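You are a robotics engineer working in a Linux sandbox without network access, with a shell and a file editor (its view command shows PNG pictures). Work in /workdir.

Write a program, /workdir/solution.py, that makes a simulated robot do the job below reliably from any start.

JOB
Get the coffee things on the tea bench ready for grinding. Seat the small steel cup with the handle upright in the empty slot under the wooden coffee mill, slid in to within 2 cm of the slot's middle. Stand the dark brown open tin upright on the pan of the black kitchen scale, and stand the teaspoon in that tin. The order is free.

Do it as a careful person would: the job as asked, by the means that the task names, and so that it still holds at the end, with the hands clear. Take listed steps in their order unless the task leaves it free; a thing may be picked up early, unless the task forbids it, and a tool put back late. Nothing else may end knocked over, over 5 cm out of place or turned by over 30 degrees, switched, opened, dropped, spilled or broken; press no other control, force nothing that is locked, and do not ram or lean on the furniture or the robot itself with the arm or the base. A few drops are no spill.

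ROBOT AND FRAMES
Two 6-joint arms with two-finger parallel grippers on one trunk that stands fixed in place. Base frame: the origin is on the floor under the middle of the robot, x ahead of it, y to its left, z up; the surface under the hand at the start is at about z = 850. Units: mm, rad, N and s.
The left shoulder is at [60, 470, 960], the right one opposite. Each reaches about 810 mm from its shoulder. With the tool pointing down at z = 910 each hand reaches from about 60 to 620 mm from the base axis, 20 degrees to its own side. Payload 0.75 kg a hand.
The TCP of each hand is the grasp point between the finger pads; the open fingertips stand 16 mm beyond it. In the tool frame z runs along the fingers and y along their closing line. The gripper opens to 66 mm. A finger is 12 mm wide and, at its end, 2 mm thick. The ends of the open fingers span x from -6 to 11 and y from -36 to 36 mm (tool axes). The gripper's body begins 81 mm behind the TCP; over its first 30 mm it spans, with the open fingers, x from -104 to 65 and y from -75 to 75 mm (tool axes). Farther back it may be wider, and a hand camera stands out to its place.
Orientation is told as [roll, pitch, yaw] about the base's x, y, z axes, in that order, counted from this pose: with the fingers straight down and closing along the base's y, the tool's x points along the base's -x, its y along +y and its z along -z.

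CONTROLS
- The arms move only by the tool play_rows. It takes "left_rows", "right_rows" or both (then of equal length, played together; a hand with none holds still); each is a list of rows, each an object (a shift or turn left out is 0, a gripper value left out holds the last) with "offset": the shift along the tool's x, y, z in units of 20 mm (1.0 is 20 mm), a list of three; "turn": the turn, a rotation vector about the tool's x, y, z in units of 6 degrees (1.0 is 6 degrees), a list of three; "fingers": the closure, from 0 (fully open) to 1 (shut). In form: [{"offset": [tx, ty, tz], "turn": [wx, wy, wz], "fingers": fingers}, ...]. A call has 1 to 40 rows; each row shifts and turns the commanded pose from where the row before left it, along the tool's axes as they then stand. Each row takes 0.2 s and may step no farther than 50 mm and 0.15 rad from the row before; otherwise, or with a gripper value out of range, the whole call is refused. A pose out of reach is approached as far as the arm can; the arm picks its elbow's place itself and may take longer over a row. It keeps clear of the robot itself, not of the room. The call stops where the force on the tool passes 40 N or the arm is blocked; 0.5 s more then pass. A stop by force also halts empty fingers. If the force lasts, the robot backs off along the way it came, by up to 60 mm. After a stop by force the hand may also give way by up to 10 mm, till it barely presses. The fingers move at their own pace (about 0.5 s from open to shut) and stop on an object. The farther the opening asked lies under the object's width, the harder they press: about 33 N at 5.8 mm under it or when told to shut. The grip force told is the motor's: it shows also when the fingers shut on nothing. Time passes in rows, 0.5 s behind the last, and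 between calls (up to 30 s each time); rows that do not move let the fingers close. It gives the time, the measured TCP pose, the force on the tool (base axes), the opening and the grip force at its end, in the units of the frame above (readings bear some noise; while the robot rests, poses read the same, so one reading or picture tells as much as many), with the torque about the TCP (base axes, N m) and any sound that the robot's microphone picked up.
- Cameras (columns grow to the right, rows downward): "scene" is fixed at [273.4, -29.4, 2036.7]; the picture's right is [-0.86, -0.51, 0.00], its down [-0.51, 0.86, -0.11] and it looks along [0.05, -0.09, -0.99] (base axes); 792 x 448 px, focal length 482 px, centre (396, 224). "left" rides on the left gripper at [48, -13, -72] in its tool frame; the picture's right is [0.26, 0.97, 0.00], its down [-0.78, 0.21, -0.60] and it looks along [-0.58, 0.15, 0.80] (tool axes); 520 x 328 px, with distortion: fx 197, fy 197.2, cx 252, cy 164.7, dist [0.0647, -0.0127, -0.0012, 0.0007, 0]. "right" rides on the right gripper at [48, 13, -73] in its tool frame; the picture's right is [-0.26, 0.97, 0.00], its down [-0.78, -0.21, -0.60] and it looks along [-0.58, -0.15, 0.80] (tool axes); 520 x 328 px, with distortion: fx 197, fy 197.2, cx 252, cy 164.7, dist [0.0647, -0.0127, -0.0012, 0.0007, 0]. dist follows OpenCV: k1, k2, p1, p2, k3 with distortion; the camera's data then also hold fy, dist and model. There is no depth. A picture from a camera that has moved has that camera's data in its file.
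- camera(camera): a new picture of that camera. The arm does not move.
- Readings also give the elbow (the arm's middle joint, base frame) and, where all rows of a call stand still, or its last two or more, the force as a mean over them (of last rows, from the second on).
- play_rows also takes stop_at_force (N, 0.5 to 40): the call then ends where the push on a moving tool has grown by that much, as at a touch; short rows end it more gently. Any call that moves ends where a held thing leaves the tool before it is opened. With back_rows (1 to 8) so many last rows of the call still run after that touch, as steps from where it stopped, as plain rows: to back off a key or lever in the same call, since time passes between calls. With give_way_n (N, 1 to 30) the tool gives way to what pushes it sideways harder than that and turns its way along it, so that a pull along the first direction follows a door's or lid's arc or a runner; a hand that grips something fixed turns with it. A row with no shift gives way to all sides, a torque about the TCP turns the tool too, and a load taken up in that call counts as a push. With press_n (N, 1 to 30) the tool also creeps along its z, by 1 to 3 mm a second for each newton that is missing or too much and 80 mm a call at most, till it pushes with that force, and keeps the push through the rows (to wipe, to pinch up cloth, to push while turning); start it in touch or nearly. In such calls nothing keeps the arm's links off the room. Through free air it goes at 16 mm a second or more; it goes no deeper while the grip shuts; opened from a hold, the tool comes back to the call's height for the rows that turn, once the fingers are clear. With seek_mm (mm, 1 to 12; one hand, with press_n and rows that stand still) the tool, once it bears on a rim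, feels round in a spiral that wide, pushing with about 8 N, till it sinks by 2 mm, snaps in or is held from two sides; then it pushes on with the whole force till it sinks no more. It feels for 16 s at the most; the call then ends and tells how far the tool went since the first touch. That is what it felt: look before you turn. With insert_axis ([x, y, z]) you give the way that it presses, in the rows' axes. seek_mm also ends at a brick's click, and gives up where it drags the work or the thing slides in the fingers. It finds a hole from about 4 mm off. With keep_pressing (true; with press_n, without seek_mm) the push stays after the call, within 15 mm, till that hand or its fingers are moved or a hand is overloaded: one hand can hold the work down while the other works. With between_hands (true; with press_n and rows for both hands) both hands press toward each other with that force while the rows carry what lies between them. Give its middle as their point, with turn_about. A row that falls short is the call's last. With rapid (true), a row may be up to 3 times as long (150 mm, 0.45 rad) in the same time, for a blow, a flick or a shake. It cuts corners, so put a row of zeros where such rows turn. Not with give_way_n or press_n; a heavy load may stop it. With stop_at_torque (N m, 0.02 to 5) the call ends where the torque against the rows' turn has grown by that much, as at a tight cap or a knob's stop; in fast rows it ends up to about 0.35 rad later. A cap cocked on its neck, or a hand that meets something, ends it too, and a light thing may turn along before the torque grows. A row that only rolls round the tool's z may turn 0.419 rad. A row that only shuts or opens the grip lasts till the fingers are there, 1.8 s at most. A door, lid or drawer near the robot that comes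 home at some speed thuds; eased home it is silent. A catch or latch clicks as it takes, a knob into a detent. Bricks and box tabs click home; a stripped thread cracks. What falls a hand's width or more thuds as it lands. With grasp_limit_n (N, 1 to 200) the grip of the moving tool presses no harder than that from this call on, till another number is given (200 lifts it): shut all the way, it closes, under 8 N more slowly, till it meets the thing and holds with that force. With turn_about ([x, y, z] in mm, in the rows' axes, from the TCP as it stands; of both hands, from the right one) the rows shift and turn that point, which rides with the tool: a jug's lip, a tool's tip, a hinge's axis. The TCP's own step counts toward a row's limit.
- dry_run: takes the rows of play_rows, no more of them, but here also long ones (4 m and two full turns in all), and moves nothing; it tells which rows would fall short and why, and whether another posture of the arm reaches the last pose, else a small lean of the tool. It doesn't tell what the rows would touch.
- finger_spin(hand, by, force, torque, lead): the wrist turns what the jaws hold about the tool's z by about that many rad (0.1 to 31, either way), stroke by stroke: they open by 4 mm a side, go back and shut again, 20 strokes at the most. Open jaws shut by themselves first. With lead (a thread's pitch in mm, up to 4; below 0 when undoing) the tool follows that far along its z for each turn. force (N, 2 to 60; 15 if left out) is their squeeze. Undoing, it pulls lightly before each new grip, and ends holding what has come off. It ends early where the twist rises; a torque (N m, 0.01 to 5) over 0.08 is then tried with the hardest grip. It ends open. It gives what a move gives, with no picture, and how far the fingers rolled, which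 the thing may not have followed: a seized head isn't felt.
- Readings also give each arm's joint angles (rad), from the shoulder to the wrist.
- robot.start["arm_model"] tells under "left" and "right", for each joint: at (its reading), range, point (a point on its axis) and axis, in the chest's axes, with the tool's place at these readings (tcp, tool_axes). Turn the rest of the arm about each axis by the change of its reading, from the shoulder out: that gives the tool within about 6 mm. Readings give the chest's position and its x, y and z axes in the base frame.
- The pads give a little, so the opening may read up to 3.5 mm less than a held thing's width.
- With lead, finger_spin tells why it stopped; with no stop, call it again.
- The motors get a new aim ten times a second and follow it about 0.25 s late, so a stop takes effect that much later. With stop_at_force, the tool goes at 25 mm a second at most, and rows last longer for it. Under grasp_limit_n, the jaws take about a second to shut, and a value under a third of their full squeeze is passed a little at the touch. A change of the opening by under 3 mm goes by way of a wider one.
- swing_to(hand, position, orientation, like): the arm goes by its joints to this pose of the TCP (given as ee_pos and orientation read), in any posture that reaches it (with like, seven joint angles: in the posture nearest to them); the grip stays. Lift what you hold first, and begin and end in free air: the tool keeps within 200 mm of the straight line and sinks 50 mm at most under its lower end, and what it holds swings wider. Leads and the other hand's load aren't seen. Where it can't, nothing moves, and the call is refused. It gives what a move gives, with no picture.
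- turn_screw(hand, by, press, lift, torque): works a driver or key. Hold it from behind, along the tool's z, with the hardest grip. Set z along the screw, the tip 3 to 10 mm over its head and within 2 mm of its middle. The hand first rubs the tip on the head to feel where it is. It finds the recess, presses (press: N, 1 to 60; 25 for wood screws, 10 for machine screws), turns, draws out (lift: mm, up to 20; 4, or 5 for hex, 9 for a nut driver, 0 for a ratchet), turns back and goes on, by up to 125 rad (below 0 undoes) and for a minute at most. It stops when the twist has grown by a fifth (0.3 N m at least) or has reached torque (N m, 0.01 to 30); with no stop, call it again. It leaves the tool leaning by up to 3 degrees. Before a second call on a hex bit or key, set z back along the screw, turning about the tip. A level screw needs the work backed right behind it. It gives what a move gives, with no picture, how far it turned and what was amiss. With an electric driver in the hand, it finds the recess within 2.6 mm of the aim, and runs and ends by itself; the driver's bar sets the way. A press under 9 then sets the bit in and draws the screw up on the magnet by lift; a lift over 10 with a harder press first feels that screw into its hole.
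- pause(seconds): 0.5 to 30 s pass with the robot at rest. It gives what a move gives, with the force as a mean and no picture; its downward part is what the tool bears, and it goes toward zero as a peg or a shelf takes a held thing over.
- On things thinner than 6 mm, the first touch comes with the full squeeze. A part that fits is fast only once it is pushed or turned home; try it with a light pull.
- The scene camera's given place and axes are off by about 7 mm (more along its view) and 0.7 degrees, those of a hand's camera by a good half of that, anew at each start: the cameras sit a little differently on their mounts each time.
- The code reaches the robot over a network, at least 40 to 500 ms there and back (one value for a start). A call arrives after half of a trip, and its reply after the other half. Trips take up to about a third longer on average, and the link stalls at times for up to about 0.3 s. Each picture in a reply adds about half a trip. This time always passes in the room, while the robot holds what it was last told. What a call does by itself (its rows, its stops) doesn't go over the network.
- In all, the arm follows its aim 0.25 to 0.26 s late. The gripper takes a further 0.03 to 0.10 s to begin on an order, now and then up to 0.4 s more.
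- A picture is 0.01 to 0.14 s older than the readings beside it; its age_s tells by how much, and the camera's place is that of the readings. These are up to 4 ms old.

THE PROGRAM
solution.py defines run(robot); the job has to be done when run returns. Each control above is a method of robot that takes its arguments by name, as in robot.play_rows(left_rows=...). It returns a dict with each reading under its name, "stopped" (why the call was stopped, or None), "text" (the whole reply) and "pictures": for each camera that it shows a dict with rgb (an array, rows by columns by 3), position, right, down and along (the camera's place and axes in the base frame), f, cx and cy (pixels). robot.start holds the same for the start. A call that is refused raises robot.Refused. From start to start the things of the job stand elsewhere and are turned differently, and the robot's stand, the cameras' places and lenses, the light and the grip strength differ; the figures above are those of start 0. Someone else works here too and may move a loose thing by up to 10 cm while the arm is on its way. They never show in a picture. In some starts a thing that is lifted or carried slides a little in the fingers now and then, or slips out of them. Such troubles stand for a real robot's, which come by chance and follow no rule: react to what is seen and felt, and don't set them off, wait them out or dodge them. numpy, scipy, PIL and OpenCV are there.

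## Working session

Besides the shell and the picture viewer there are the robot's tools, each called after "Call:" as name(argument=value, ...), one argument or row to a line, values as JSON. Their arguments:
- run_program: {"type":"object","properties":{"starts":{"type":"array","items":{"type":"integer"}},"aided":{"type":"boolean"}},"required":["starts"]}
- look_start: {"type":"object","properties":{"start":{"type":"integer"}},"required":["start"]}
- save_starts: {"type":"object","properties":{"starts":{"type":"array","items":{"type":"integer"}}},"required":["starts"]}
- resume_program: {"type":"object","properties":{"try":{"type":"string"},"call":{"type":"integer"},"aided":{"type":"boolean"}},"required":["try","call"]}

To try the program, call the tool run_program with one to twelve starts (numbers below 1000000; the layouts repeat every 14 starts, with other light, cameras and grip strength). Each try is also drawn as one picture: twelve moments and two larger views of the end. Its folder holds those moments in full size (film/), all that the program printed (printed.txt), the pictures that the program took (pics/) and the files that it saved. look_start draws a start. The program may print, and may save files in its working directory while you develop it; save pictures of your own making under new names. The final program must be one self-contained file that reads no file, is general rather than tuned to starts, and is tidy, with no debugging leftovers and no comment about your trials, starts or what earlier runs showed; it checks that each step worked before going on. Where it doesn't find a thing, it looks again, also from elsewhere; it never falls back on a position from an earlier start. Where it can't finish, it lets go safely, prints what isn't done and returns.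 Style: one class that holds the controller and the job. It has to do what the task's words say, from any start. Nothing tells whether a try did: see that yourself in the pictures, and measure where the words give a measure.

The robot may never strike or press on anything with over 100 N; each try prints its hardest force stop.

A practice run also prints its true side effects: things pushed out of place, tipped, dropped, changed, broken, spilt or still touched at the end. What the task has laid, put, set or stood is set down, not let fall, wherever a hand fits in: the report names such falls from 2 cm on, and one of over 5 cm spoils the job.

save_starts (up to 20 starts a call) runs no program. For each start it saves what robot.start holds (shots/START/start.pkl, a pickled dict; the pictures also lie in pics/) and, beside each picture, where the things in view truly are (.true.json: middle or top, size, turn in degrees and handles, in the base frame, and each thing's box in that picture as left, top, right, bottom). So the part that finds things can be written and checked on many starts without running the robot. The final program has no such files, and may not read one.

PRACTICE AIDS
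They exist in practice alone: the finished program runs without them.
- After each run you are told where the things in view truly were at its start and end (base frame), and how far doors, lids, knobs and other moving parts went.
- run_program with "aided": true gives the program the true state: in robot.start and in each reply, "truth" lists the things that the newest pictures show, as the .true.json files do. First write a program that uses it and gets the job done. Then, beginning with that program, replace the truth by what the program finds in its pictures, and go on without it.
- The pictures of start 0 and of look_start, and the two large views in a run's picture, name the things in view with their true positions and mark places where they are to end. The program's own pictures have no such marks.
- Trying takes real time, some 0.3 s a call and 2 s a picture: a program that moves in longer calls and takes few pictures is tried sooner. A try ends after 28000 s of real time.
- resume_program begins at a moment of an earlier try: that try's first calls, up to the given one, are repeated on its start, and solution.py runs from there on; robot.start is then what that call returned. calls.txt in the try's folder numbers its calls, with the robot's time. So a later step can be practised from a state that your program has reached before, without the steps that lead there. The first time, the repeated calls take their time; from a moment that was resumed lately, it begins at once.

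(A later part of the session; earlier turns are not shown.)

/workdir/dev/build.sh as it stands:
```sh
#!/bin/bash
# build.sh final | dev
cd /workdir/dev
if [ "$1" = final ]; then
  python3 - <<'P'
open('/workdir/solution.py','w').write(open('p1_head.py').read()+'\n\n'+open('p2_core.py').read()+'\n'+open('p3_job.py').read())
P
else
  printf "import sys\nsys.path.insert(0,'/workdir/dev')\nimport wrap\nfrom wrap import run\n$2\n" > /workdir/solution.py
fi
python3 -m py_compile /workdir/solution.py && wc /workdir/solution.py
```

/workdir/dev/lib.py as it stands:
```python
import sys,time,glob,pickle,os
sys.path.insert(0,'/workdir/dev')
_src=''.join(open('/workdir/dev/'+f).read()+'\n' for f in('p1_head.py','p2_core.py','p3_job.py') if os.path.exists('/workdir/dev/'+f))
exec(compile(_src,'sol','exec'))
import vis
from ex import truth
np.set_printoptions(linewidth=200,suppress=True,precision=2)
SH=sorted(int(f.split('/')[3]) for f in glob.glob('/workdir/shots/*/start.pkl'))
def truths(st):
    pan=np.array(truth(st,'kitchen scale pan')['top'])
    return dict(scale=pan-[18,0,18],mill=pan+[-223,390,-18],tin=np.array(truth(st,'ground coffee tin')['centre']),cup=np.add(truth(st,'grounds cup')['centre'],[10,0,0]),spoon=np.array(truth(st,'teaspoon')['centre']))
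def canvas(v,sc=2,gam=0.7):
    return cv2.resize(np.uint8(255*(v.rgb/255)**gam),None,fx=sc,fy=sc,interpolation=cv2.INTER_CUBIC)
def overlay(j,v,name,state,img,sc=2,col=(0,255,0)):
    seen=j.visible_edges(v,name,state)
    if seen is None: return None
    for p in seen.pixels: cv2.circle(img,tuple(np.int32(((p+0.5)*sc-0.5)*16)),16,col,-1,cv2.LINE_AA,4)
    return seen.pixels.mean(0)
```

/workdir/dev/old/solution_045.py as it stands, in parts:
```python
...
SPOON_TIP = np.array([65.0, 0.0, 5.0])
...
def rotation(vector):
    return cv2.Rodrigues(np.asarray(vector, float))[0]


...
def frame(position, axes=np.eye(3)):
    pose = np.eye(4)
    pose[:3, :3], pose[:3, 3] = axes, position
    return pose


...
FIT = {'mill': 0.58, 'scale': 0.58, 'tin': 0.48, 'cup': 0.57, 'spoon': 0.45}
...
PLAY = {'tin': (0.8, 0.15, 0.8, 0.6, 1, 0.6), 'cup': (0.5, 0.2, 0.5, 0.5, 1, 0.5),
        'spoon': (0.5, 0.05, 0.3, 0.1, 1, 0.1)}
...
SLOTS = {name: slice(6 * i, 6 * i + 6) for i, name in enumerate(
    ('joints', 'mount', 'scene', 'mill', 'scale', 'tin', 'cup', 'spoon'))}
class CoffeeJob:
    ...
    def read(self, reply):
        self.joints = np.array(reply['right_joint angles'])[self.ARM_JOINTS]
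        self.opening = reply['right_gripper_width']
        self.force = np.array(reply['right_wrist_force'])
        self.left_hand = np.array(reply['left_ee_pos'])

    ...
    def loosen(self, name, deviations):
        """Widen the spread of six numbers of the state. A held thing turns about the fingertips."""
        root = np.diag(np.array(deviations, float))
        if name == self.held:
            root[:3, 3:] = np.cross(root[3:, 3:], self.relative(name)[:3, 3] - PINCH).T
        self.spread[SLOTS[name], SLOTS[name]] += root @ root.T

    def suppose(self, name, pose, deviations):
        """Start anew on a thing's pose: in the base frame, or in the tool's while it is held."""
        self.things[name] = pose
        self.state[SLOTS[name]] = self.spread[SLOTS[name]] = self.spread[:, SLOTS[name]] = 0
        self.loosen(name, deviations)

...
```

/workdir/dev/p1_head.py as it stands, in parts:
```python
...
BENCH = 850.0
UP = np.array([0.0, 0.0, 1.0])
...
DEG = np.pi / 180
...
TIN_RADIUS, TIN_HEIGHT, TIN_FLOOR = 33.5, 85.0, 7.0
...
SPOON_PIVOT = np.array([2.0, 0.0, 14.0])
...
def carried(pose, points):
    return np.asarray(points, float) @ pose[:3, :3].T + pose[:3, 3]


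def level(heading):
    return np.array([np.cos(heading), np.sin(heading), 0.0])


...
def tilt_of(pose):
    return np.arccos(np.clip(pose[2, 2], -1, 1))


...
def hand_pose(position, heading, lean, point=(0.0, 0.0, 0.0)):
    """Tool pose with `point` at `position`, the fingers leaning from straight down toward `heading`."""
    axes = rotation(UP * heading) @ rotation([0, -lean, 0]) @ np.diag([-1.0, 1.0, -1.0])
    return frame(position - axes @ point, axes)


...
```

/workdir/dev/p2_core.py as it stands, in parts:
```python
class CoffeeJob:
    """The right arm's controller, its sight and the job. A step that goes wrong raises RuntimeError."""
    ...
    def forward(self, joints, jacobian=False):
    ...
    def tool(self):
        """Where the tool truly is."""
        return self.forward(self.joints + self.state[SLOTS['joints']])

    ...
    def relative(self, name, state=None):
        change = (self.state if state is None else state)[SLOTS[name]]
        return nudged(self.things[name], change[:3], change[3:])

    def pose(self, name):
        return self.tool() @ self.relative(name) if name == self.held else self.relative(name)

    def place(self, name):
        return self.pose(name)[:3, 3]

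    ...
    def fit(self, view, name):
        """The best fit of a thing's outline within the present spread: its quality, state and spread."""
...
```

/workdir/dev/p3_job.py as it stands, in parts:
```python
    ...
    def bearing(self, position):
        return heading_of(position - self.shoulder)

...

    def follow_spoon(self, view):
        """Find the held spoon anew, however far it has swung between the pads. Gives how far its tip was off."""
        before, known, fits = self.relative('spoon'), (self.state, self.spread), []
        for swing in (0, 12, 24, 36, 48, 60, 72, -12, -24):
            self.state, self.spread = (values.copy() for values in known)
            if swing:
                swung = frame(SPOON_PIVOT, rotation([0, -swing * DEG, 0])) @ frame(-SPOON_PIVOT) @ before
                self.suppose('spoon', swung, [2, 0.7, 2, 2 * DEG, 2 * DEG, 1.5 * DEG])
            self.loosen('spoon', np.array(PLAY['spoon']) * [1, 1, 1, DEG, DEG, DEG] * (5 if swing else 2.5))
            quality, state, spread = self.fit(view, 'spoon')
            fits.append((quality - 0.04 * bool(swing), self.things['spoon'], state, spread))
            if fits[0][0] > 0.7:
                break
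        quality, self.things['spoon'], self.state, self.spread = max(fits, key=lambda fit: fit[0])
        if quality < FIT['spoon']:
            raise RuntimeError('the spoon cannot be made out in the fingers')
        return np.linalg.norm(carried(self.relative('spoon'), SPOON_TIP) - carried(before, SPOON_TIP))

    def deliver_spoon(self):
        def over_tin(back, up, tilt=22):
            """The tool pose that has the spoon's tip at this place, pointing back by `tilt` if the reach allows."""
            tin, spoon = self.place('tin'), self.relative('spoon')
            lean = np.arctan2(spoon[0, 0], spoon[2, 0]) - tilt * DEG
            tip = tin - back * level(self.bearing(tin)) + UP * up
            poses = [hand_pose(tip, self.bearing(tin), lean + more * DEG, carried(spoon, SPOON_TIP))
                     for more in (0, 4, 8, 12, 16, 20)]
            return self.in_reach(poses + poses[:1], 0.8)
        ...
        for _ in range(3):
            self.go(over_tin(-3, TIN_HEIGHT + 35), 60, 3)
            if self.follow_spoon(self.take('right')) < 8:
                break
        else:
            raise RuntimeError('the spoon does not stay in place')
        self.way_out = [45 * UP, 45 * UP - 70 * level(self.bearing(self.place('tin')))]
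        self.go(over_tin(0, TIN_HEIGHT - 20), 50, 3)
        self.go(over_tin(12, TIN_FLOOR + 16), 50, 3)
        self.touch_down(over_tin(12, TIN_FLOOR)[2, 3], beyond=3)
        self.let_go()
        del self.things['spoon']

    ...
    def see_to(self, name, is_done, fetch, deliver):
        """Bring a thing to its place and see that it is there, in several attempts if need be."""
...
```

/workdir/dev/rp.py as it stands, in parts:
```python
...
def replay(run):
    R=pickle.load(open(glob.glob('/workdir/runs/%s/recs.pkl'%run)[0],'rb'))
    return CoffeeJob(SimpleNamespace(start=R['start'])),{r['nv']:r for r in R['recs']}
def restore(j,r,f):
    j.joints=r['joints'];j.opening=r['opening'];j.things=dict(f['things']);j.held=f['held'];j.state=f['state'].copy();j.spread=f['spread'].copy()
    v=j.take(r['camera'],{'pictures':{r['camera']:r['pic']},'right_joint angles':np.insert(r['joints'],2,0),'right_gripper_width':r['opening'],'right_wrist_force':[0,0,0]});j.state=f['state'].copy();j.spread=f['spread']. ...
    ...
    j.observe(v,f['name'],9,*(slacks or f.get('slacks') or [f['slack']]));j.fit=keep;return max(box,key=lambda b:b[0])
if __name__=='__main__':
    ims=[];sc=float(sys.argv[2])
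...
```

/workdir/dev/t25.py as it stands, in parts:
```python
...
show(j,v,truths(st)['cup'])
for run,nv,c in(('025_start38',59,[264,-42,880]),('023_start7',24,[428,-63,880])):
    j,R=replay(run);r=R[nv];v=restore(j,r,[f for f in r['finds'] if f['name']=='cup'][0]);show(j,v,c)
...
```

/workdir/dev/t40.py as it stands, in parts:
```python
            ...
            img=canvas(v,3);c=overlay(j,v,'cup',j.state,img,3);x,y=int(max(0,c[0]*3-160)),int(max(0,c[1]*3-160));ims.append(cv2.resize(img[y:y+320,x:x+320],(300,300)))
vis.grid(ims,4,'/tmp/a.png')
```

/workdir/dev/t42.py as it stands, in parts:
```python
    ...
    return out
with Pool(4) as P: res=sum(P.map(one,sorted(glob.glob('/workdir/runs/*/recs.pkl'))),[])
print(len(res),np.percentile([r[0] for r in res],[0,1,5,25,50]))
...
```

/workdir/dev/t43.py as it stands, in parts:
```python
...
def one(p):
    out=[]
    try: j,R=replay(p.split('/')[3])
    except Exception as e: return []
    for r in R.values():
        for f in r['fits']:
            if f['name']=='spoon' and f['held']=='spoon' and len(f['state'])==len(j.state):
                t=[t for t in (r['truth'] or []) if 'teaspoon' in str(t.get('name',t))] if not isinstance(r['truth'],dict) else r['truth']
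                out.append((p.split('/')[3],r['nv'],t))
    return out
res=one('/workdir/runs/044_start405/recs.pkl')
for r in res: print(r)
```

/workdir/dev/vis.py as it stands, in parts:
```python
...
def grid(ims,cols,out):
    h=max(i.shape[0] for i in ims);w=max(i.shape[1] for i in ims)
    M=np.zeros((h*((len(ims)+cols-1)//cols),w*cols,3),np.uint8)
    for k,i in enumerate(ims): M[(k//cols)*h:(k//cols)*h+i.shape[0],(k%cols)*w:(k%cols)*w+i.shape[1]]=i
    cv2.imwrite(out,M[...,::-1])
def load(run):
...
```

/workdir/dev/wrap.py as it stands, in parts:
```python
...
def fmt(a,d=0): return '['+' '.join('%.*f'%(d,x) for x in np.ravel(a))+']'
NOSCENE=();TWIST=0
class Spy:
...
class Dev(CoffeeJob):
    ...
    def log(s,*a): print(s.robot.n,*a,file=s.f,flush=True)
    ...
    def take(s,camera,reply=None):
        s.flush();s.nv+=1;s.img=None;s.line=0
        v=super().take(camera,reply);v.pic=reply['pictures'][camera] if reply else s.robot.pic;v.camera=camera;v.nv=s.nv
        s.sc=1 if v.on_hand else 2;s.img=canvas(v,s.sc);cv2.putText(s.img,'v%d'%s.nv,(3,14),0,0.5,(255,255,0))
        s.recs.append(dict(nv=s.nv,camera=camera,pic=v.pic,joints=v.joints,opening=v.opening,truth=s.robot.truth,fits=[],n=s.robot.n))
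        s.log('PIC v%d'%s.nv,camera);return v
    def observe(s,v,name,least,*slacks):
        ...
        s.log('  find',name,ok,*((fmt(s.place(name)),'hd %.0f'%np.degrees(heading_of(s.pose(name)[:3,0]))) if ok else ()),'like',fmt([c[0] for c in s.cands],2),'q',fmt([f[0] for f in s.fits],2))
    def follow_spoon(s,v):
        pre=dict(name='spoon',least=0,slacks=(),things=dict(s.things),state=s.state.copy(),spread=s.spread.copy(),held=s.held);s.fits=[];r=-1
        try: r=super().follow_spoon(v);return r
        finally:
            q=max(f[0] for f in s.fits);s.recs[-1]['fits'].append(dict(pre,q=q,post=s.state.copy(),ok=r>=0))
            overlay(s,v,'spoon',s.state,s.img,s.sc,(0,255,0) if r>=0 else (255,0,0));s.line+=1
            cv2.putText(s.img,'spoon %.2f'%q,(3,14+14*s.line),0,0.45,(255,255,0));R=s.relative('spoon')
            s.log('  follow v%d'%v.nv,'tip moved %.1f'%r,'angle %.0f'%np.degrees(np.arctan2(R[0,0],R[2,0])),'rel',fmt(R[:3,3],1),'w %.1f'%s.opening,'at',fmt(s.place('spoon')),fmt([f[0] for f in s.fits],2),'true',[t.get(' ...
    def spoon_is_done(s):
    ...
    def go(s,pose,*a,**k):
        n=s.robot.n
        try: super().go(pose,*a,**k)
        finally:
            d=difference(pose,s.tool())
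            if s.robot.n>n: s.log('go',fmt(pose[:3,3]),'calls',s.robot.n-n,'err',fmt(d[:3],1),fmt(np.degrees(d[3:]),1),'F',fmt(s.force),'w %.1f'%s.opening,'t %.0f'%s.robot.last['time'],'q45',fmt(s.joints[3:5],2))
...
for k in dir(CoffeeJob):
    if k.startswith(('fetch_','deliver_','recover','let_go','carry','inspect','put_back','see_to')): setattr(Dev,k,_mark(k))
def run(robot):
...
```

```bash
cd /workdir/dev; export OMP_NUM_THREADS=1 OPENBLAS_NUM_THREADS=1; cat > held.py <<'E'
from rp import *
def ang(R): return np.degrees(np.arctan2(R[0,0],R[2,0]))
def cases():
    for p in sorted(glob.glob('/workdir/runs/*/recs.pkl')):
        run=p.split('/')[3]
        try: j,R=replay(run)
        except Exception as e: continue
        for r in R.values():
            for f in r['fits']:
                if f['name']=='spoon' and f['held']=='spoon' and len(f['state'])==len(j.state):
                    t=[t for t in (r['truth'] or []) if t.get('name')=='teaspoon']
                    if t: yield run,j,r,f,t[0]
def true_rel(j,r,f,t):
    T=j.forward(r['joints']+f['post'][:6]);tl=t.get('tilt',0)*DEG
    d=level(t['yaw']*DEG)*np.cos(tl)-UP*np.sin(tl);d=T[:3,:3].T@d
    c=carried(np.linalg.inv(T),t['centre'])
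    return np.degrees(np.arctan2(d[0],d[2])),c,T
if __name__=='__main__':
    rows={}
    for run,j,r,f,t in cases():
        a,c,T=true_rel(j,r,f,t);j.things=f['things'];P=j.relative('spoon',f['post'])
        rows.setdefault(run,[]).append('v%d %s est %.0f true %.0f c(%.0f %.0f) w%.1f'%(r['nv'],'L' if T[2,2]<-0.9 else 'H',ang(P),a,c[0],c[2],r['opening']))
    for k,v in rows.items(): print(k[:3]+k[9:],' | '.join(v))
E
python3 held.py
```

```text
0092 v28 L est 70 true 74 c(44 25) w8.3 | v29 H est 73 true 79 c(38 20) w8.3
01011 v27 L est 77 true 77 c(45 20) w8.4 | v28 H est 77 true 81 c(42 25) w8.4 | v30 H est 77 true 80 c(39 23) w8.4 | v30 H est 65 true 80 c(39 23) w8.4 | v36 L est 77 true 77 c(45 16) w8.4 | v37 H est 77 true 80 c(40 24) w8.4 | v39 H est 76 true 80 c(39 17) w8.4
0104 v27 L est 75 true 75 c(28 21) w8.3 | v28 H est 75 true 80 c(38 23) w8.3 | v30 H est 72 true 81 c(42 22) w8.3 | v30 H est 65 true 81 c(42 22) w8.3 | v36 L est 76 true 75 c(28 21) w8.5 | v37 H est 75 true 76 c(35 27) w8.3 | v39 H est 75 true 78 c(53 29) w8.3 | v39 H est 52 true 78 c(53 29) w8.3
0107 v33 L est 77 true 74 c(37 18) w8.0 | v33 L est 60 true 74 c(37 18) w8.0 | v34 H est 66 true 78 c(31 18) w8.0 | v47 L est 73 true 73 c(41 15) w8.4
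0109 v33 L est 76 true 73 c(29 23) w8.1 | v34 H est 76 true 78 c(38 22) w8.1 | v36 H est 77 true 78 c(36 22) w8.1 | v36 H est 82 true 78 c(36 22) w8.1
0121 v27 L est 76 true 75 c(25 21) w8.3 | v28 H est 77 true 81 c(48 11) w8.3
01310 v42 L est 66 true 77 c(31 52) w9.6 | v49 L est 67 true 75 c(42 27) w8.5 | v50 H est 66 true 73 c(32 28) w8.2
0132 v27 L est 76 true 76 c(44 25) w8.3 | v28 H est 76 true 80 c(46 18) w8.3
0133 v32 L est 64 true 75 c(34 24) w8.1 | v33 H est 66 true 82 c(40 22) w8.1
0135 v32 L est 82 true 74 c(39 16) w8.2 | v33 H est 85 true 80 c(38 19) w8.2
0136 v27 L est 76 true 76 c(46 25) w8.1 | v28 H est 75 true 80 c(36 22) w8.1
0138 v27 L est 77 true 75 c(44 25) w8.2 | v28 H est 76 true 80 c(42 22) w8.2
01510 v28 L est 66 true 75 c(42 26) w8.5 | v29 H est 65 true 75 c(33 27) w8.2
01618 v33 L est 77 true 76 c(31 21) w8.4 | v34 H est 76 true 80 c(40 21) w8.4
01621 v29 L est 75 true 74 c(36 19) w8.0 | v30 H est 75 true 80 c(36 18) w8.0
01623 v28 L est 66 true 75 c(31 24) w8.1 | v29 H est 67 true 82 c(37 21) w8.1
01625 v23 L est 65 true 75 c(33 20) w8.4 | v24 H est 66 true 78 c(32 28) w8.4
01626 v28 L est 77 true 74 c(40 26) w8.4 | v29 H est 77 true 79 c(33 29) w8.4
01627 v33 L est 77 true 74 c(36 25) w8.2 | v34 H est 77 true 82 c(36 22) w8.2
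01628 v28 L est 76 true 74 c(29 25) w8.1 | v29 H est 75 true 81 c(33 23) w8.1
01629 v28 L est 68 true 74 c(34 14) w8.0 | v29 H est 65 true 81 c(44 14) w8.0
02025 v28 L est 67 true 75 c(36 20) w8.4 | v29 H est 67 true 82 c(37 23) w8.4
0224 v57 L est 75 true 75 c(41 23) w8.3 | v58 H est 73 true 76 c(38 25) w8.3
0234 v34 L est 76 true 76 c(32 21) w8.3 | v35 H est 75 true 80 c(37 20) w8.3
0237 v45 L est 76 true 75 c(34 23) w8.4 | v46 H est 76 true 81 c(40 17) w8.4
0241 v34 L est 76 true 75 c(33 13) w8.2 | v35 H est 76 true 83 c(47 10) w8.2
025147 v28 L est 77 true 75 c(34 23) w8.4 | v29 H est 78 true 81 c(40 17) w8.4
02530 v28 L est 76 true 76 c(39 24) w8.2 | v29 H est 76 true 81 c(42 16) w8.2
02531 v28 L est 76 true 74 c(33 24) w8.1 | v29 H est 77 true 82 c(40 19) w8.1
02533 v28 L est 70 true 75 c(38 15) w8.1 | v29 H est 71 true 82 c(37 19) w8.1
02534 v35 L est 68 true 75 c(49 26) w8.1 | v36 H est 70 true 81 c(36 22) w8.1
02536 v28 L est 76 true 75 c(47 22) w8.3 | v29 H est 75 true 80 c(40 21) w8.3
02537 v33 L est 72 true 75 c(35 24) w8.3 | v34 H est 77 true 82 c(39 21) w8.3
02538 v49 L est 78 true 74 c(44 26) w8.4 | v50 H est 76 true 79 c(38 25) w8.4
02540 v28 L est 74 true 74 c(43 25) w8.2 | v29 H est 72 true 79 c(32 28) w8.2
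02541 v28 L est 75 true 73 c(29 23) w8.1 | v29 H est 77 true 82 c(35 20) w8.1
02638 v34 L est 66 true 75 c(43 26) w8.4 | v35 H est 68 true 80 c(37 24) w8.4
027201 v42 L est 79 true 75 c(37 15) w8.3 | v43 H est 74 true 80 c(40 19) w8.3
028202 v28 L est 77 true 76 c(47 26) w8.4 | v35 L est 76 true 75 c(46 24) w8.2 | v36 H est 75 true 77 c(35 22) w8.0
028203 v28 L est 76 true 74 c(39 24) w8.1 | v29 H est 77 true 81 c(39 18) w8.1
028204 v29 L est 75 true 74 c(39 20) w8.0 | v30 H est 75 true 80 c(33 17) w8.0
028205 v28 L est 77 true 75 c(30 24) w8.1 | v29 H est 79 true 82 c(38 20) w8.1
028206 v28 L est 65 true 74 c(43 25) w8.4 | v29 H est 66 true 79 c(36 23) w8.4
028207 v28 L est 77 true 75 c(35 22) w8.2 | v29 H est 75 true 80 c(33 25) w8.2
028208 v28 L est 70 true 75 c(36 22) w8.2 | v29 H est 67 true 80 c(30 28) w8.2
028209 v28 L est 76 true 74 c(34 26) w8.1 | v29 H est 77 true 82 c(36 20) w8.1
028210 v28 L est 77 true 75 c(41 24) w8.5 | v29 H est 76 true 81 c(39 22) w8.5
028211 v28 L est 75 true 75 c(36 13) w8.2 | v29 H est 74 true 81 c(43 15) w8.2
029212 v35 L est 76 true 76 c(43 25) w8.4 | v36 H est 76 true 80 c(42 18) w8.4
029213 v34 L est 65 true 75 c(34 23) w8.3 | v35 H est 68 true 82 c(39 20) w8.3
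029214 v28 L est 78 true 76 c(26 21) w8.1 | v29 H est 77 true 78 c(36 22) w8.1
029215 v28 L est 72 true 75 c(38 15) w8.4 | v29 H est 71 true 81 c(40 19) w8.4
029216 v28 L est 77 true 75 c(49 26) w8.4 | v29 H est 74 true 80 c(38 22) w8.4
029217 v29 L est 76 true 74 c(38 19) w8.0 | v30 H est 77 true 80 c(34 22) w8.0
029218 v28 L est 76 true 74 c(46 27) w8.1 | v29 H est 74 true 79 c(41 20) w8.1
029219 v37 L est 76 true 75 c(31 23) w8.3 | v38 H est 74 true 78 c(33 20) w7.8
029220 v42 L est 76 true 75 c(47 14) w8.4 | v43 H est 75 true 80 c(40 23) w8.4
029221 v28 L est 68 true 76 c(43 21) w8.4 | v29 H est 66 true 81 c(37 22) w8.4
029222 v28 L est 66 true 76 c(44 25) w8.3 | v35 L est 77 true 75 c(42 25) w8.1 | v36 H est 76 true 80 c(30 28) w8.1
029223 v39 L est 76 true 74 c(39 26) w8.2 | v40 H est 74 true 78 c(33 24) w8.2
030212 v28 L est 76 true 75 c(41 24) w8.2 | v29 H est 76 true 80 c(43 17) w8.2
030223 v58 L est 75 true 74 c(37 25) w8.2 | v59 H est 73 true 78 c(34 24) w8.2
032216 v28 L est 77 true 75 c(49 26) w8.3 | v29 H est 75 true 80 c(38 22) w8.3
032220 v28 L est 76 true 75 c(44 14) w8.4 | v36 L est 77 true 75 c(53 13) w8.9 | v37 H est 77 true 82 c(49 20) w8.9
032223 v28 L est 75 true 75 c(35 25) w8.2 | v29 H est 76 true 82 c(33 21) w8.2
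033223 v38 L est 68 true 75 c(37 25) w8.2 | v39 H est 66 true 77 c(32 25) w8.2
033224 v35 L est 75 true 75 c(38 20) w8.3 | v36 H est 71 true 74 c(38 26) w8.3
033225 v38 L est 76 true 75 c(25 20) w8.4 | v39 H est 76 true 81 c(47 13) w8.4
033226 v29 L est 76 true 75 c(41 24) w8.3 | v30 H est 76 true 80 c(43 16) w8.3
040302 v29 L est 76 true 75 c(46 25) w8.3 | v30 H est 73 true 74 c(35 21) w8.2
041313 v29 L est 75 true 73 c(39 16) w8.3 | v30 H est 76 true 80 c(42 18) w8.3
041314 v29 L est 76 true 76 c(47 26) w8.2 | v30 H est 75 true 78 c(36 23) w8.2
041315 v29 L est 76 true 75 c(41 24) w8.1 | v30 H est 77 true 81 c(38 19) w8.1
041316 v29 L est 77 true 75 c(44 24) w8.2 | v30 H est 76 true 80 c(38 18) w8.2
041317 v29 L est 76 true 75 c(29 24) w8.0 | v30 H est 76 true 82 c(37 22) w8.0
041318 v38 L est 68 true 75 c(50 19) w8.4 | v39 H est 69 true 81 c(40 21) w8.4
041319 v29 L est 78 true 77 c(40 25) w8.4 | v30 H est 75 true 77 c(36 25) w8.4
041320 v35 L est 75 true 75 c(42 24) w8.0 | v36 H est 73 true 80 c(31 28) w8.0
041321 v29 L est 75 true 74 c(31 24) w8.2 | v30 H est 74 true 78 c(28 23) w8.0
041322 v29 L est 76 true 75 c(34 24) w8.0 | v30 H est 75 true 81 c(36 25) w8.0
041323 v30 L est 75 true 74 c(35 13) w8.3 | v31 H est 73 true 78 c(41 15) w8.0
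041324 v29 L est 76 true 76 c(40 23) w8.4 | v30 H est 75 true 80 c(44 18) w8.4
043400 v39 L est 76 true 72 c(35 30) w8.2 | v40 H est 75 true 72 c(35 24) w8.2
043405 v29 L est 74 true 72 c(31 26) w8.0 | v30 H est 75 true 81 c(33 22) w8.0
044215 v35 L est 77 true 74 c(39 15) w8.4 | v36 H est 74 true 81 c(39 19) w8.4
044221 v29 L est 76 true 75 c(42 21) w8.4 | v30 H est 74 true 80 c(36 24) w8.4
044405 v29 L est 66 true 74 c(32 26) w8.2 | v30 H est 65 true 83 c(35 21) w8.2
```

```bash
cd /workdir/dev; export OMP_NUM_THREADS=1 OPENBLAS_NUM_THREADS=1; cat > t44.py <<'E'
from held import *
import json
from PIL import Image
ims=[]
def show(j,v,t):
    img=canvas(v,2);overlay(j,v,'spoon',j.state,img,2);cv2.putText(img,t,(330,420),0,0.6,(255,255,0));ims.append(img[:430,320:680])
for run,nv in (('044_start405',29),('044_start405',30),('029_start213',34),('025_start38',49)):
    j,R=replay(run);r=R[nv];f=[f for f in r['fits'] if f['name']=='spoon'][0];v=restore(j,r,f);show(j,v,'prior %.0f'%ang(j.relative('spoon')))
    j.follow_spoon(v);show(j,v,'%s %.0f'%(run,ang(j.relative('spoon'))))
def pic504(n):
    p=json.load(open('/workdir/runs/045_start504/pics/%03d_right.json'%n));p['rgb']=np.array(Image.open('/workdir/runs/045_start504/pics/%03d_right.png'%n).convert('RGB'));return p
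j,R=replay('044_start221');r=dict(R[30]);f=[f for f in r['fits'] if f['name']=='spoon'][0];r['pic']=pic504(194)
f=dict(f,things={'spoon':f['things']['spoon']})
v=restore(j,r,f);show(j,v,'prior');box=[];j.fit=lambda *a:(box.append(CoffeeJob.fit(j,*a)),box[-1])[1];j.follow_spoon(v);show(j,v,'504 %.0f'%ang(j.relative('spoon')));print([round(b[0],2) for b in box])
vis.grid(ims,5,'/tmp/a.png')
E
python3 t44.py
```

```text
[np.float64(0.47), np.float64(0.55), np.float64(0.61), np.float64(0.59), np.float64(0.6), np.float64(0.79), np.float64(0.79), np.float64(0.52), np.float64(0.53)]
```

View /tmp/a.png

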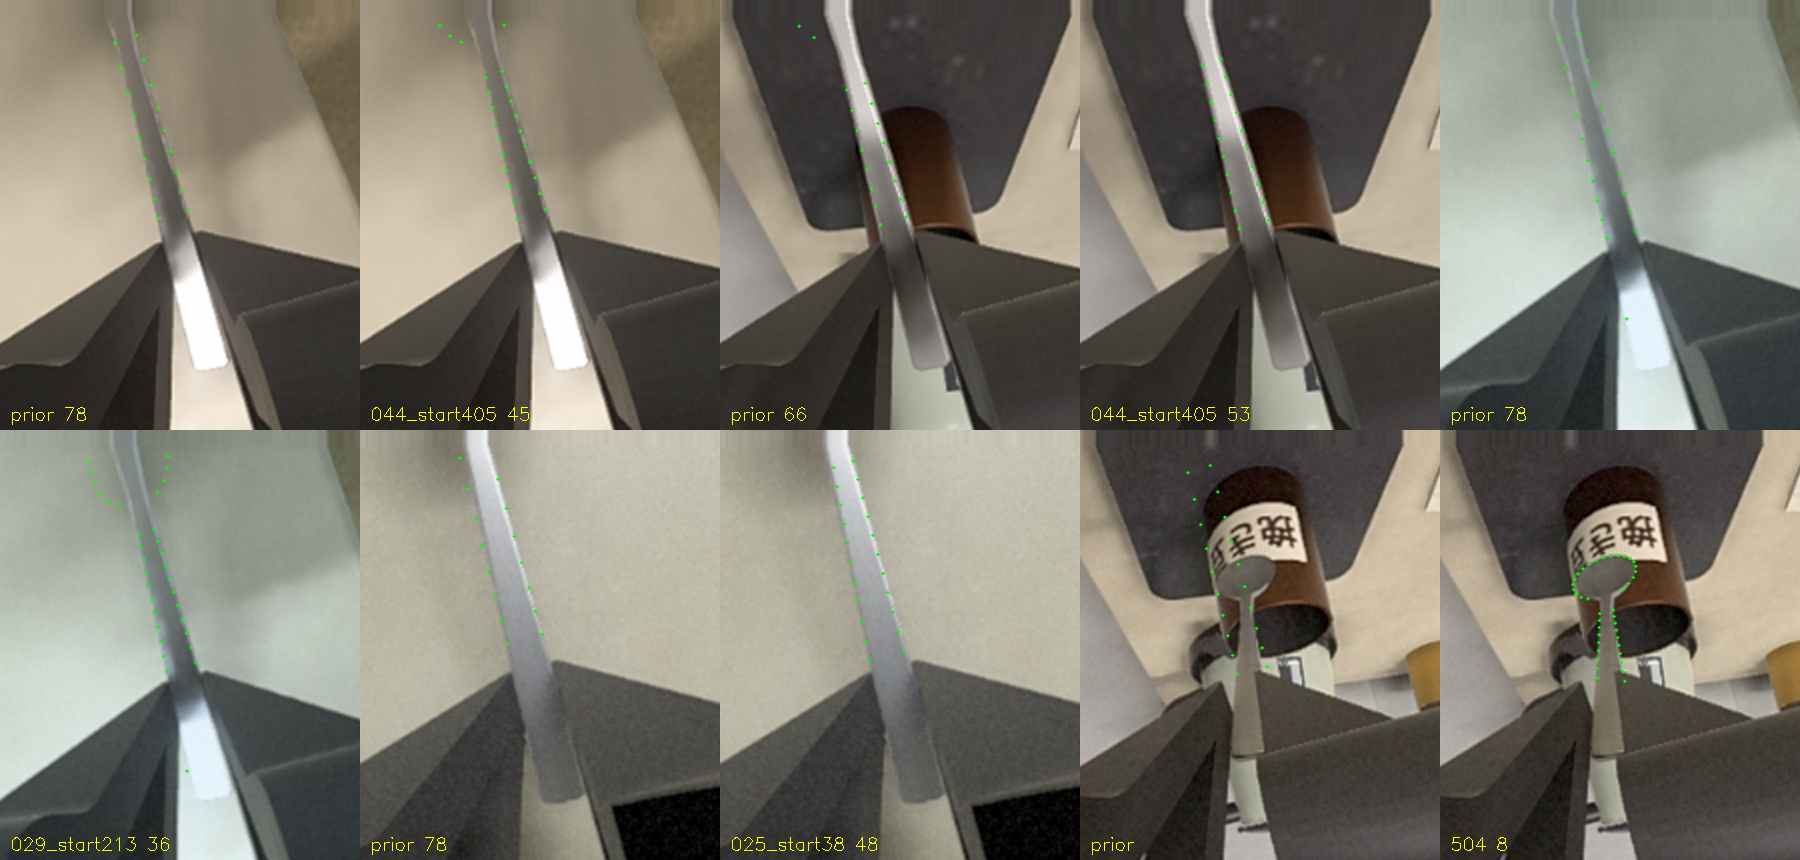

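```bash
cd /workdir; cat > solution.py <<'E'
def run(robot):
    s=robot.start
    print({k:s[k] for k in s if k.startswith('right_') and 'joint' not in k})
    for c in ('right','scene'):
        o=robot.camera(camera=c)
        print([t for t in o['truth'] if t['name']=='teaspoon'])
E
```

```text
(no output)
```

Call:
resume_program(
  try="045_start504",
  call=161,
  aided=true,
)

```text
start 504: the program ran to its end; ended at 259 s after 2 calls; force stops 0; side effects: bench spoon is still touched; picture: runs/046_start504/film.png
truly, at the start (base frame, mm): grounds cup middle [406.0, -58.0, 878.0], turned -90.0 degrees; ground coffee tin middle [369.0, -245.0, 892.0], turned 55.0 degrees; kitchen scale pan top [633.0, -320.0, 868.0], turned -90.0 degrees; teaspoon middle [388.0, -334.0, 852.0], turned -16.0 degrees; coffee mill crank middle [410.0, 8.0, 1036.0], turned to -0.0 degrees (shut 0.0, open 360.0); kitchen scale tare button middle [529.0, -375.0, 869.0], slid to -0.0 (shut 0.0, open 2.0); guest cup middle [575.0, 470.0, 882.0], turned -90.0 degrees; tea cup middle [560.0, 310.0, 889.0], turned -90.0 degrees; guest cup middle [575.0, 610.0, 882.0], turned -90.0 degrees; kitchen scale middle [615.0, -320.0, 859.0], turned -90.0 degrees
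truly, at the end (base frame, mm): ground coffee tin middle [640.0, -322.0, 910.0], turned 28.0 degrees; teaspoon middle [413.0, -381.0, 885.0], turned -165.0 degrees; kitchen scale tare button middle [529.0, -375.0, 869.0], slid to -0.0 (shut 0.0, open 2.0); kitchen scale middle [615.0, -320.0, 859.0], turned -90.0 degrees; table cloth middle [595.0, -104.0, 851.0], its own corners [[511.0, -19.0, 851.0], [515.0, -184.0, 852.0], [671.0, -185.0, 851.0], [667.0, -19.0, 853.0]], 100% lying open; kettle switch middle [773.0, -358.0, 888.0], turned to 0.0 degrees (shut 0.0, open 14.0); guest cup middle [575.0, 470.0, 882.0], turned -90.0 degrees; coffee mill crank middle [410.0, 8.0, 1036.0], turned to 0.0 degrees (shut 0.0, open 360.0); tea cup middle [560.0, 310.0, 889.0], turned -90.0 degrees; guest cup middle [575.0, 610.0, 882.0], turned -90.0 degrees; kettle middle [870.0, -334.0, 964.0], turned -90.0 degrees; kettle base middle [870.0, -302.0, 861.0], turned -90.0 degrees; bamboo whisk middle [560.0, 55.0, 903.0], turned -90.0 degrees; coffee mill middle [410.0, 70.0, 927.0], turned -90.0 degrees
truly, parts that move: coffee mill crank turns from 0 (shut) to 360 (open) degrees: -0 at the start, -0 to -0 on the way, 0 at the end; kitchen scale tare button slides from 0 (shut) to 2 (open) mm: -0 at the start, -0 to -0 on the way, -0 at the end; green tea button slides from 0 (shut) to 3 (open) mm: -0 at the start, -0 to -0 on the way, -0 at the end; kettle switch turns from 0 (shut) to 14 (open) degrees: 0 at the start, 0 to 0 on the way, 0 at the end; kettle lid turns from 0 (shut) to 82 (open) degrees: -0 at the start, -0 to -0 on the way, -0 at the end
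{'right_ee_pos': [453.4, -370.9, 904.9], 'right_orientation': [-0.019, 0.239, 0.251], 'right_wrist_force': [-16.6, -3.9, -2.0], 'right_wrist_torque': [0.04, -0.4, 0.09], 'right_gripper_width': 8.3, 'right_grip_force': 30.9, 'right_elbow': [229.0, -426.0, 1210.8]}
[{'name': 'teaspoon', 'centre': [413.0, -381.0, 885.0], 'size': [129.0, 24.0, 7.0], 'yaw': -165.0, 'tilt': 7, 'foot_top_z': [874.0, 896.0]}]
[{'name': 'teaspoon', 'centre': [413.0, -381.0, 885.0], 'size': [129.0, 24.0, 7.0], 'yaw': -165.0, 'tilt': 7, 'foot_top_z': [874.0, 896.0]}]
```

Call:
resume_program(
  try="045_start504",
  call=162,
  aided=true,
)

```text
start 504: the program ran to its end; ended at 262 s after 2 calls; force stops 0; side effects: bench spoon is still touched; picture: runs/047_start504/film.png
truly, at the start (base frame, mm): grounds cup middle [406.0, -58.0, 878.0], turned -90.0 degrees; ground coffee tin middle [369.0, -245.0, 892.0], turned 55.0 degrees; kitchen scale pan top [633.0, -320.0, 868.0], turned -90.0 degrees; teaspoon middle [388.0, -334.0, 852.0], turned -16.0 degrees; coffee mill crank middle [410.0, 8.0, 1036.0], turned to -0.0 degrees (shut 0.0, open 360.0); kitchen scale tare button middle [529.0, -375.0, 869.0], slid to -0.0 (shut 0.0, open 2.0); guest cup middle [575.0, 470.0, 882.0], turned -90.0 degrees; tea cup middle [560.0, 310.0, 889.0], turned -90.0 degrees; guest cup middle [575.0, 610.0, 882.0], turned -90.0 degrees; kitchen scale middle [615.0, -320.0, 859.0], turned -90.0 degrees
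truly, at the end (base frame, mm): ground coffee tin middle [640.0, -322.0, 910.0], turned 28.0 degrees; kitchen scale pan top [633.0, -320.0, 868.0], turned -90.0 degrees; teaspoon middle [549.0, -348.0, 989.0], turned 14.0 degrees; kitchen scale tare button middle [529.0, -375.0, 869.0], slid to -0.0 (shut 0.0, open 2.0); kitchen scale middle [615.0, -320.0, 859.0], turned -90.0 degrees; kettle switch middle [773.0, -358.0, 888.0], turned to 0.0 degrees (shut 0.0, open 14.0); table cloth middle [595.0, -104.0, 851.0], its own corners [[511.0, -19.0, 851.0], [515.0, -184.0, 852.0], [671.0, -185.0, 851.0], [667.0, -19.0, 853.0]], 100% lying open; kettle lid middle [870.0, -306.0, 1065.0], turned to -0.0 degrees (shut 0.0, open 82.0); kettle middle [870.0, -334.0, 964.0], turned -90.0 degrees; coffee mill crank middle [410.0, 8.0, 1036.0], turned to 0.0 degrees (shut 0.0, open 360.0); guest cup middle [575.0, 470.0, 882.0], turned -90.0 degrees; kettle base middle [870.0, -302.0, 861.0], turned -90.0 degrees; tea cup middle [560.0, 310.0, 889.0], turned -90.0 degrees; guest cup middle [575.0, 610.0, 882.0], turned -90.0 degrees; bamboo whisk middle [560.0, 55.0, 903.0], turned -90.0 degrees
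truly, parts that move: coffee mill crank turns from 0 (shut) to 360 (open) degrees: -0 at the start, -0 to -0 on the way, 0 at the end; kitchen scale tare button slides from 0 (shut) to 2 (open) mm: -0 at the start, -0 to -0 on the way, -0 at the end; kettle switch turns from 0 (shut) to 14 (open) degrees: 0 at the start, 0 to 0 on the way, 0 at the end; kettle lid turns from 0 (shut) to 82 (open) degrees: -0 at the start, -0 to -0 on the way, -0 at the end
{'right_ee_pos': [508.1, -355.5, 1039.5], 'right_orientation': [-0.01, -0.761, 0.253], 'right_wrist_force': [14.7, 3.8, 3.4], 'right_wrist_torque': [-0.04, 0.4, 0.02], 'right_gripper_width': 8.8, 'right_grip_force': 30.9, 'right_elbow': [95.0, -461.0, 1263.8]}
[{'name': 'teaspoon', 'centre': [549.0, -348.0, 989.0], 'size': [129.0, 24.0, 7.0], 'yaw': 14.0, 'tilt': 123, 'foot_top_z': [933.0, 1046.0]}]
[{'name': 'teaspoon', 'centre': [549.0, -348.0, 989.0], 'size': [129.0, 24.0, 7.0], 'yaw': 14.0, 'tilt': 123, 'foot_top_z': [933.0, 1046.0]}]
```

```bash
cd /workdir/dev; export OMP_NUM_THREADS=1 OPENBLAS_NUM_THREADS=1; cp old/solution_045.py ../solution.py; python3 - <<'E'
s=open('p3_job.py').read()
a=s.index("    def follow_spoon(self, view):");b=s.index("    def deliver_spoon(self):")
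s=s[:a]+'''    def spoon_slant(self, state=None):
        """The angle from the fingers to the held spoon."""
        return np.arctan2(*self.relative('spoon', state)[::2, 0])

    def follow_spoon(self, view):
        """Find the held spoon anew, and give how far its tip was off.

        The handle alone hardly shows a swing between the pads, so one is believed only if the bowl is in view.
        """
        before, slant, spread = self.relative('spoon'), self.spoon_slant(), self.spread
        self.loosen('spoon', np.array(PLAY['spoon']) * [1, 1, 1, DEG, DEG, DEG] * 1.5)
        known = self.state, self.spread
        fits = [(*self.fit(view, 'spoon'), self.things['spoon'])]
        for guess in np.radians([-10, 2, 14, 26, 38]):
            self.state, self.spread = (values.copy() for values in known)
            swung = frame(SPOON_PIVOT, rotation([0, guess - slant, 0])) @ frame(-SPOON_PIVOT) @ before
            self.suppose('spoon', swung, np.zeros(6))
            self.loosen('spoon', [3, 0.7, 3, 2 * DEG, 5 * DEG, 2 * DEG])
            quality, state, spread = self.fit(view, 'spoon')
            if self.spoon_slant(state) < 38 * DEG:
                fits.append((quality - 0.1, state, spread, swung))
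        quality, self.state, self.spread, self.things['spoon'] = max(fits, key=lambda fit: fit[0])
        if quality < FIT['spoon']:
            raise RuntimeError('the spoon cannot be made out in the fingers')
        return np.linalg.norm(carried(self.relative('spoon'), SPOON_TIP) - carried(before, SPOON_TIP))

'''+s[b:]
s=s.replace("before, slant, spread = self.relative('spoon'), self.spoon_slant(), self.spread","before, slant = self.relative('spoon'), self.spoon_slant()")
s=s.replace("self.relative('spoon', state)[::2, 0]","self.relative('spoon', state)[[0, 2], 0]")
open('p3_job.py','w').write(s)
E
cat > t45.py <<'E'
from held import *
import json
from PIL import Image
from multiprocessing import Pool
def seq(run):
    """chain the held looks of a run, starting from the grasp's prior"""
    try: j,R=replay(run)
    except Exception: return []
    out=[];carry=None
    for r in R.values():
        fs=[f for f in r['fits'] if f['name']=='spoon' and f['held']=='spoon' and len(f['state'])==len(j.state)]
        if not fs: continue
        f=fs[0];T=j.forward(r['joints']);L=T[2,2]<-0.9
        v=restore(j,r,f);S=SLOTS['spoon']
        if not L:
            if carry is None: continue
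            j.suppose('spoon',carry[0],np.zeros(6));j.spread[S,S]=carry[1]
        box=[];j.fit=lambda *a:(lambda x:(box.append((x[0],np.degrees(j.spoon_slant(x[1])))),x)[1])(CoffeeJob.fit(j,*a));a0=ang(j.relative('spoon'))
        try: d=j.follow_spoon(v)
        except RuntimeError: d=-1
        del j.fit
        carry=(j.relative('spoon'),j.spread[S,S].copy()) if L else None
        alt=max([b for b in box[1:] if b[1]<38] or [(0,0)])
        out.append((run,r['nv'],L,a0,ang(j.relative('spoon')),d,box[0][0],alt[0],alt[1]))
    return out
if __name__=='__main__':
    with Pool(3) as P: res=sum(P.map(seq,[p.split('/')[3] for p in sorted(glob.glob('/workdir/runs/*/recs.pkl'))]),[])
    A=np.array([r[2:] for r in res],float)
    for L in (1,0):
        B=A[A[:,0]==L];print('L' if L else 'H',len(B),'angle',np.percentile(B[:,2],[0,5,50,95,100]),'null',np.percentile(B[:,4],[0,2,10,50,100]),'alt',np.percentile(B[:,5],[50,90,100]),'alt-null',np.percentile(B[:,5]-B[:,4],[50,90,97,100]))
    for r in res:
        if r[7]-r[6]>0.03 or r[6]<0.53: print('%s v%d %d %.0f->%.0f d %.1f null %.2f alt %.2f at %.0f'%r)
E
time python3 t45.py
```

```text
L 94 angle [-22.73  75.09  76.69  77.83  78.32] null [0.52 0.53 0.6  0.71 0.83] alt [0.59 0.7  0.79] alt-null [-0.1   0.01  0.08  0.26]
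H 89 angle [34.98 74.19 76.1  77.39 78.69] null [0.54 0.59 0.69 0.74 0.84] alt [0.58 0.67 0.86] alt-null [-0.16 -0.04  0.03  0.23]
013_start10 v42 1 78->-23 d 149.4 null 0.53 alt 0.79 at -23
013_start10 v49 1 78->37 d 66.3 null 0.57 alt 0.70 at 37
013_start10 v50 0 37->38 d 7.8 null 0.62 alt 0.86 at 38
013_start3 v32 1 78->76 d 4.4 null 0.65 alt 0.69 at 32
025_start33 v29 0 76->76 d 1.4 null 0.64 alt 0.67 at -26
026_start38 v34 1 78->78 d 1.2 null 0.67 alt 0.72 at 31
027_start201 v42 1 78->78 d 1.0 null 0.52 alt 0.58 at -18
029_start213 v34 1 78->77 d 3.4 null 0.69 alt 0.74 at 35
029_start222 v28 1 78->76 d 5.8 null 0.57 alt 0.64 at 38
041_start318 v38 1 79->78 d 2.6 null 0.66 alt 0.71 at 28
044_start215 v35 1 78->36 d 70.2 null 0.59 alt 0.72 at 36
044_start215 v36 0 36->35 d 7.8 null 0.54 alt 0.73 at 35
real	0m39.029s
user	1m13.594s
sys	0m2.910s
```

```bash
cd /workdir/dev; export OMP_NUM_THREADS=1 OPENBLAS_NUM_THREADS=1; python3 - <<'E'
s=open('p3_job.py').read()
s=s.replace("for guess in np.radians([-10, 2, 14, 26, 38]):","for guess in np.radians([-4, 6, 16, 26]):")
s=s.replace("if self.spoon_slant(state) < 38 * DEG:","if -10 * DEG < self.spoon_slant(state) < 32 * DEG:")
s=s.replace("""        self.go(over_tin(12, TIN_FLOOR + 16), 50, 3)
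""","""        self.go(over_tin(12, TIN_FLOOR + 16), 50, 3)
        self.check_entry(self.take('right'))
""")
s=s.replace("""    def deliver_spoon(self):""","""    def check_entry(self, view):
        self.observe(view, 'tin', FIT['tin'], 2)

    def deliver_spoon(self):""")
open('p3_job.py','w').write(s)
s=open('wrap.py').read()
s=s.replace("NOSCENE=();TWIST=0","NOSCENE=();TWIST=0;SKIP=();HANG=None")
s=s.replace("""    def follow_spoon(s,v):""","""    def see_to(s,name,*a):
        s.log('== see_to',name)
        if name in SKIP: s.done.add(name);return
        super().see_to(name,*a)
    def clear_swing(s,pose):
        r=super().clear_swing(pose);s.hang=HANG is not None and not getattr(s,'hung',0);return r
    def swing(s,pose,*a,**k):
        super().swing(pose,*a,**k)
        if getattr(s,'hang',0):
            s.hang=0;s.hung=1;lean=HANG[int(abs(s.robot.start['right_ee_pos'][0]*10))%len(HANG)]
            if lean is None: return
            T=s.tool();trail=list(s.trail);s.go(hand_pose(np.r_[T[:2,3],max(T[2,3],BENCH+165)],s.bearing(s.place('tin')),lean*DEG),within=8)
            s.robot.play_rows(right_rows=[{'fingers':1}]*3,grasp_limit_n=1);o=s.robot.play_rows(right_rows=[{'fingers':1}]*3,grasp_limit_n=200);s.trail=trail;s.log('HANG',lean,o['right_gripper_width'])
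    def follow_spoon(s,v):""",1)
s=s.replace("'put_back','see_to'))","'put_back'))")
s=s.replace("[t.get('centre') for t in","[(t.get('yaw'),t.get('tilt')) for t in").replace("'at',fmt(s.place('spoon')),fmt([f[0]","'at',fmt(s.place('spoon')),'tilt %.0f'%np.degrees(tilt_of(s.pose('spoon'))),fmt([f[0]")
open('wrap.py','w').write(s)
E
./build.sh dev "wrap.SKIP=('cup',);wrap.HANG=[10,25,40,55,None]"; cat ../solution.py
```

```text
  5  10 126 /workdir/solution.py
import sys
sys.path.insert(0,'/workdir/dev')
import wrap
from wrap import run
wrap.SKIP=('cup',);wrap.HANG=[10,25,40,55,None]
```

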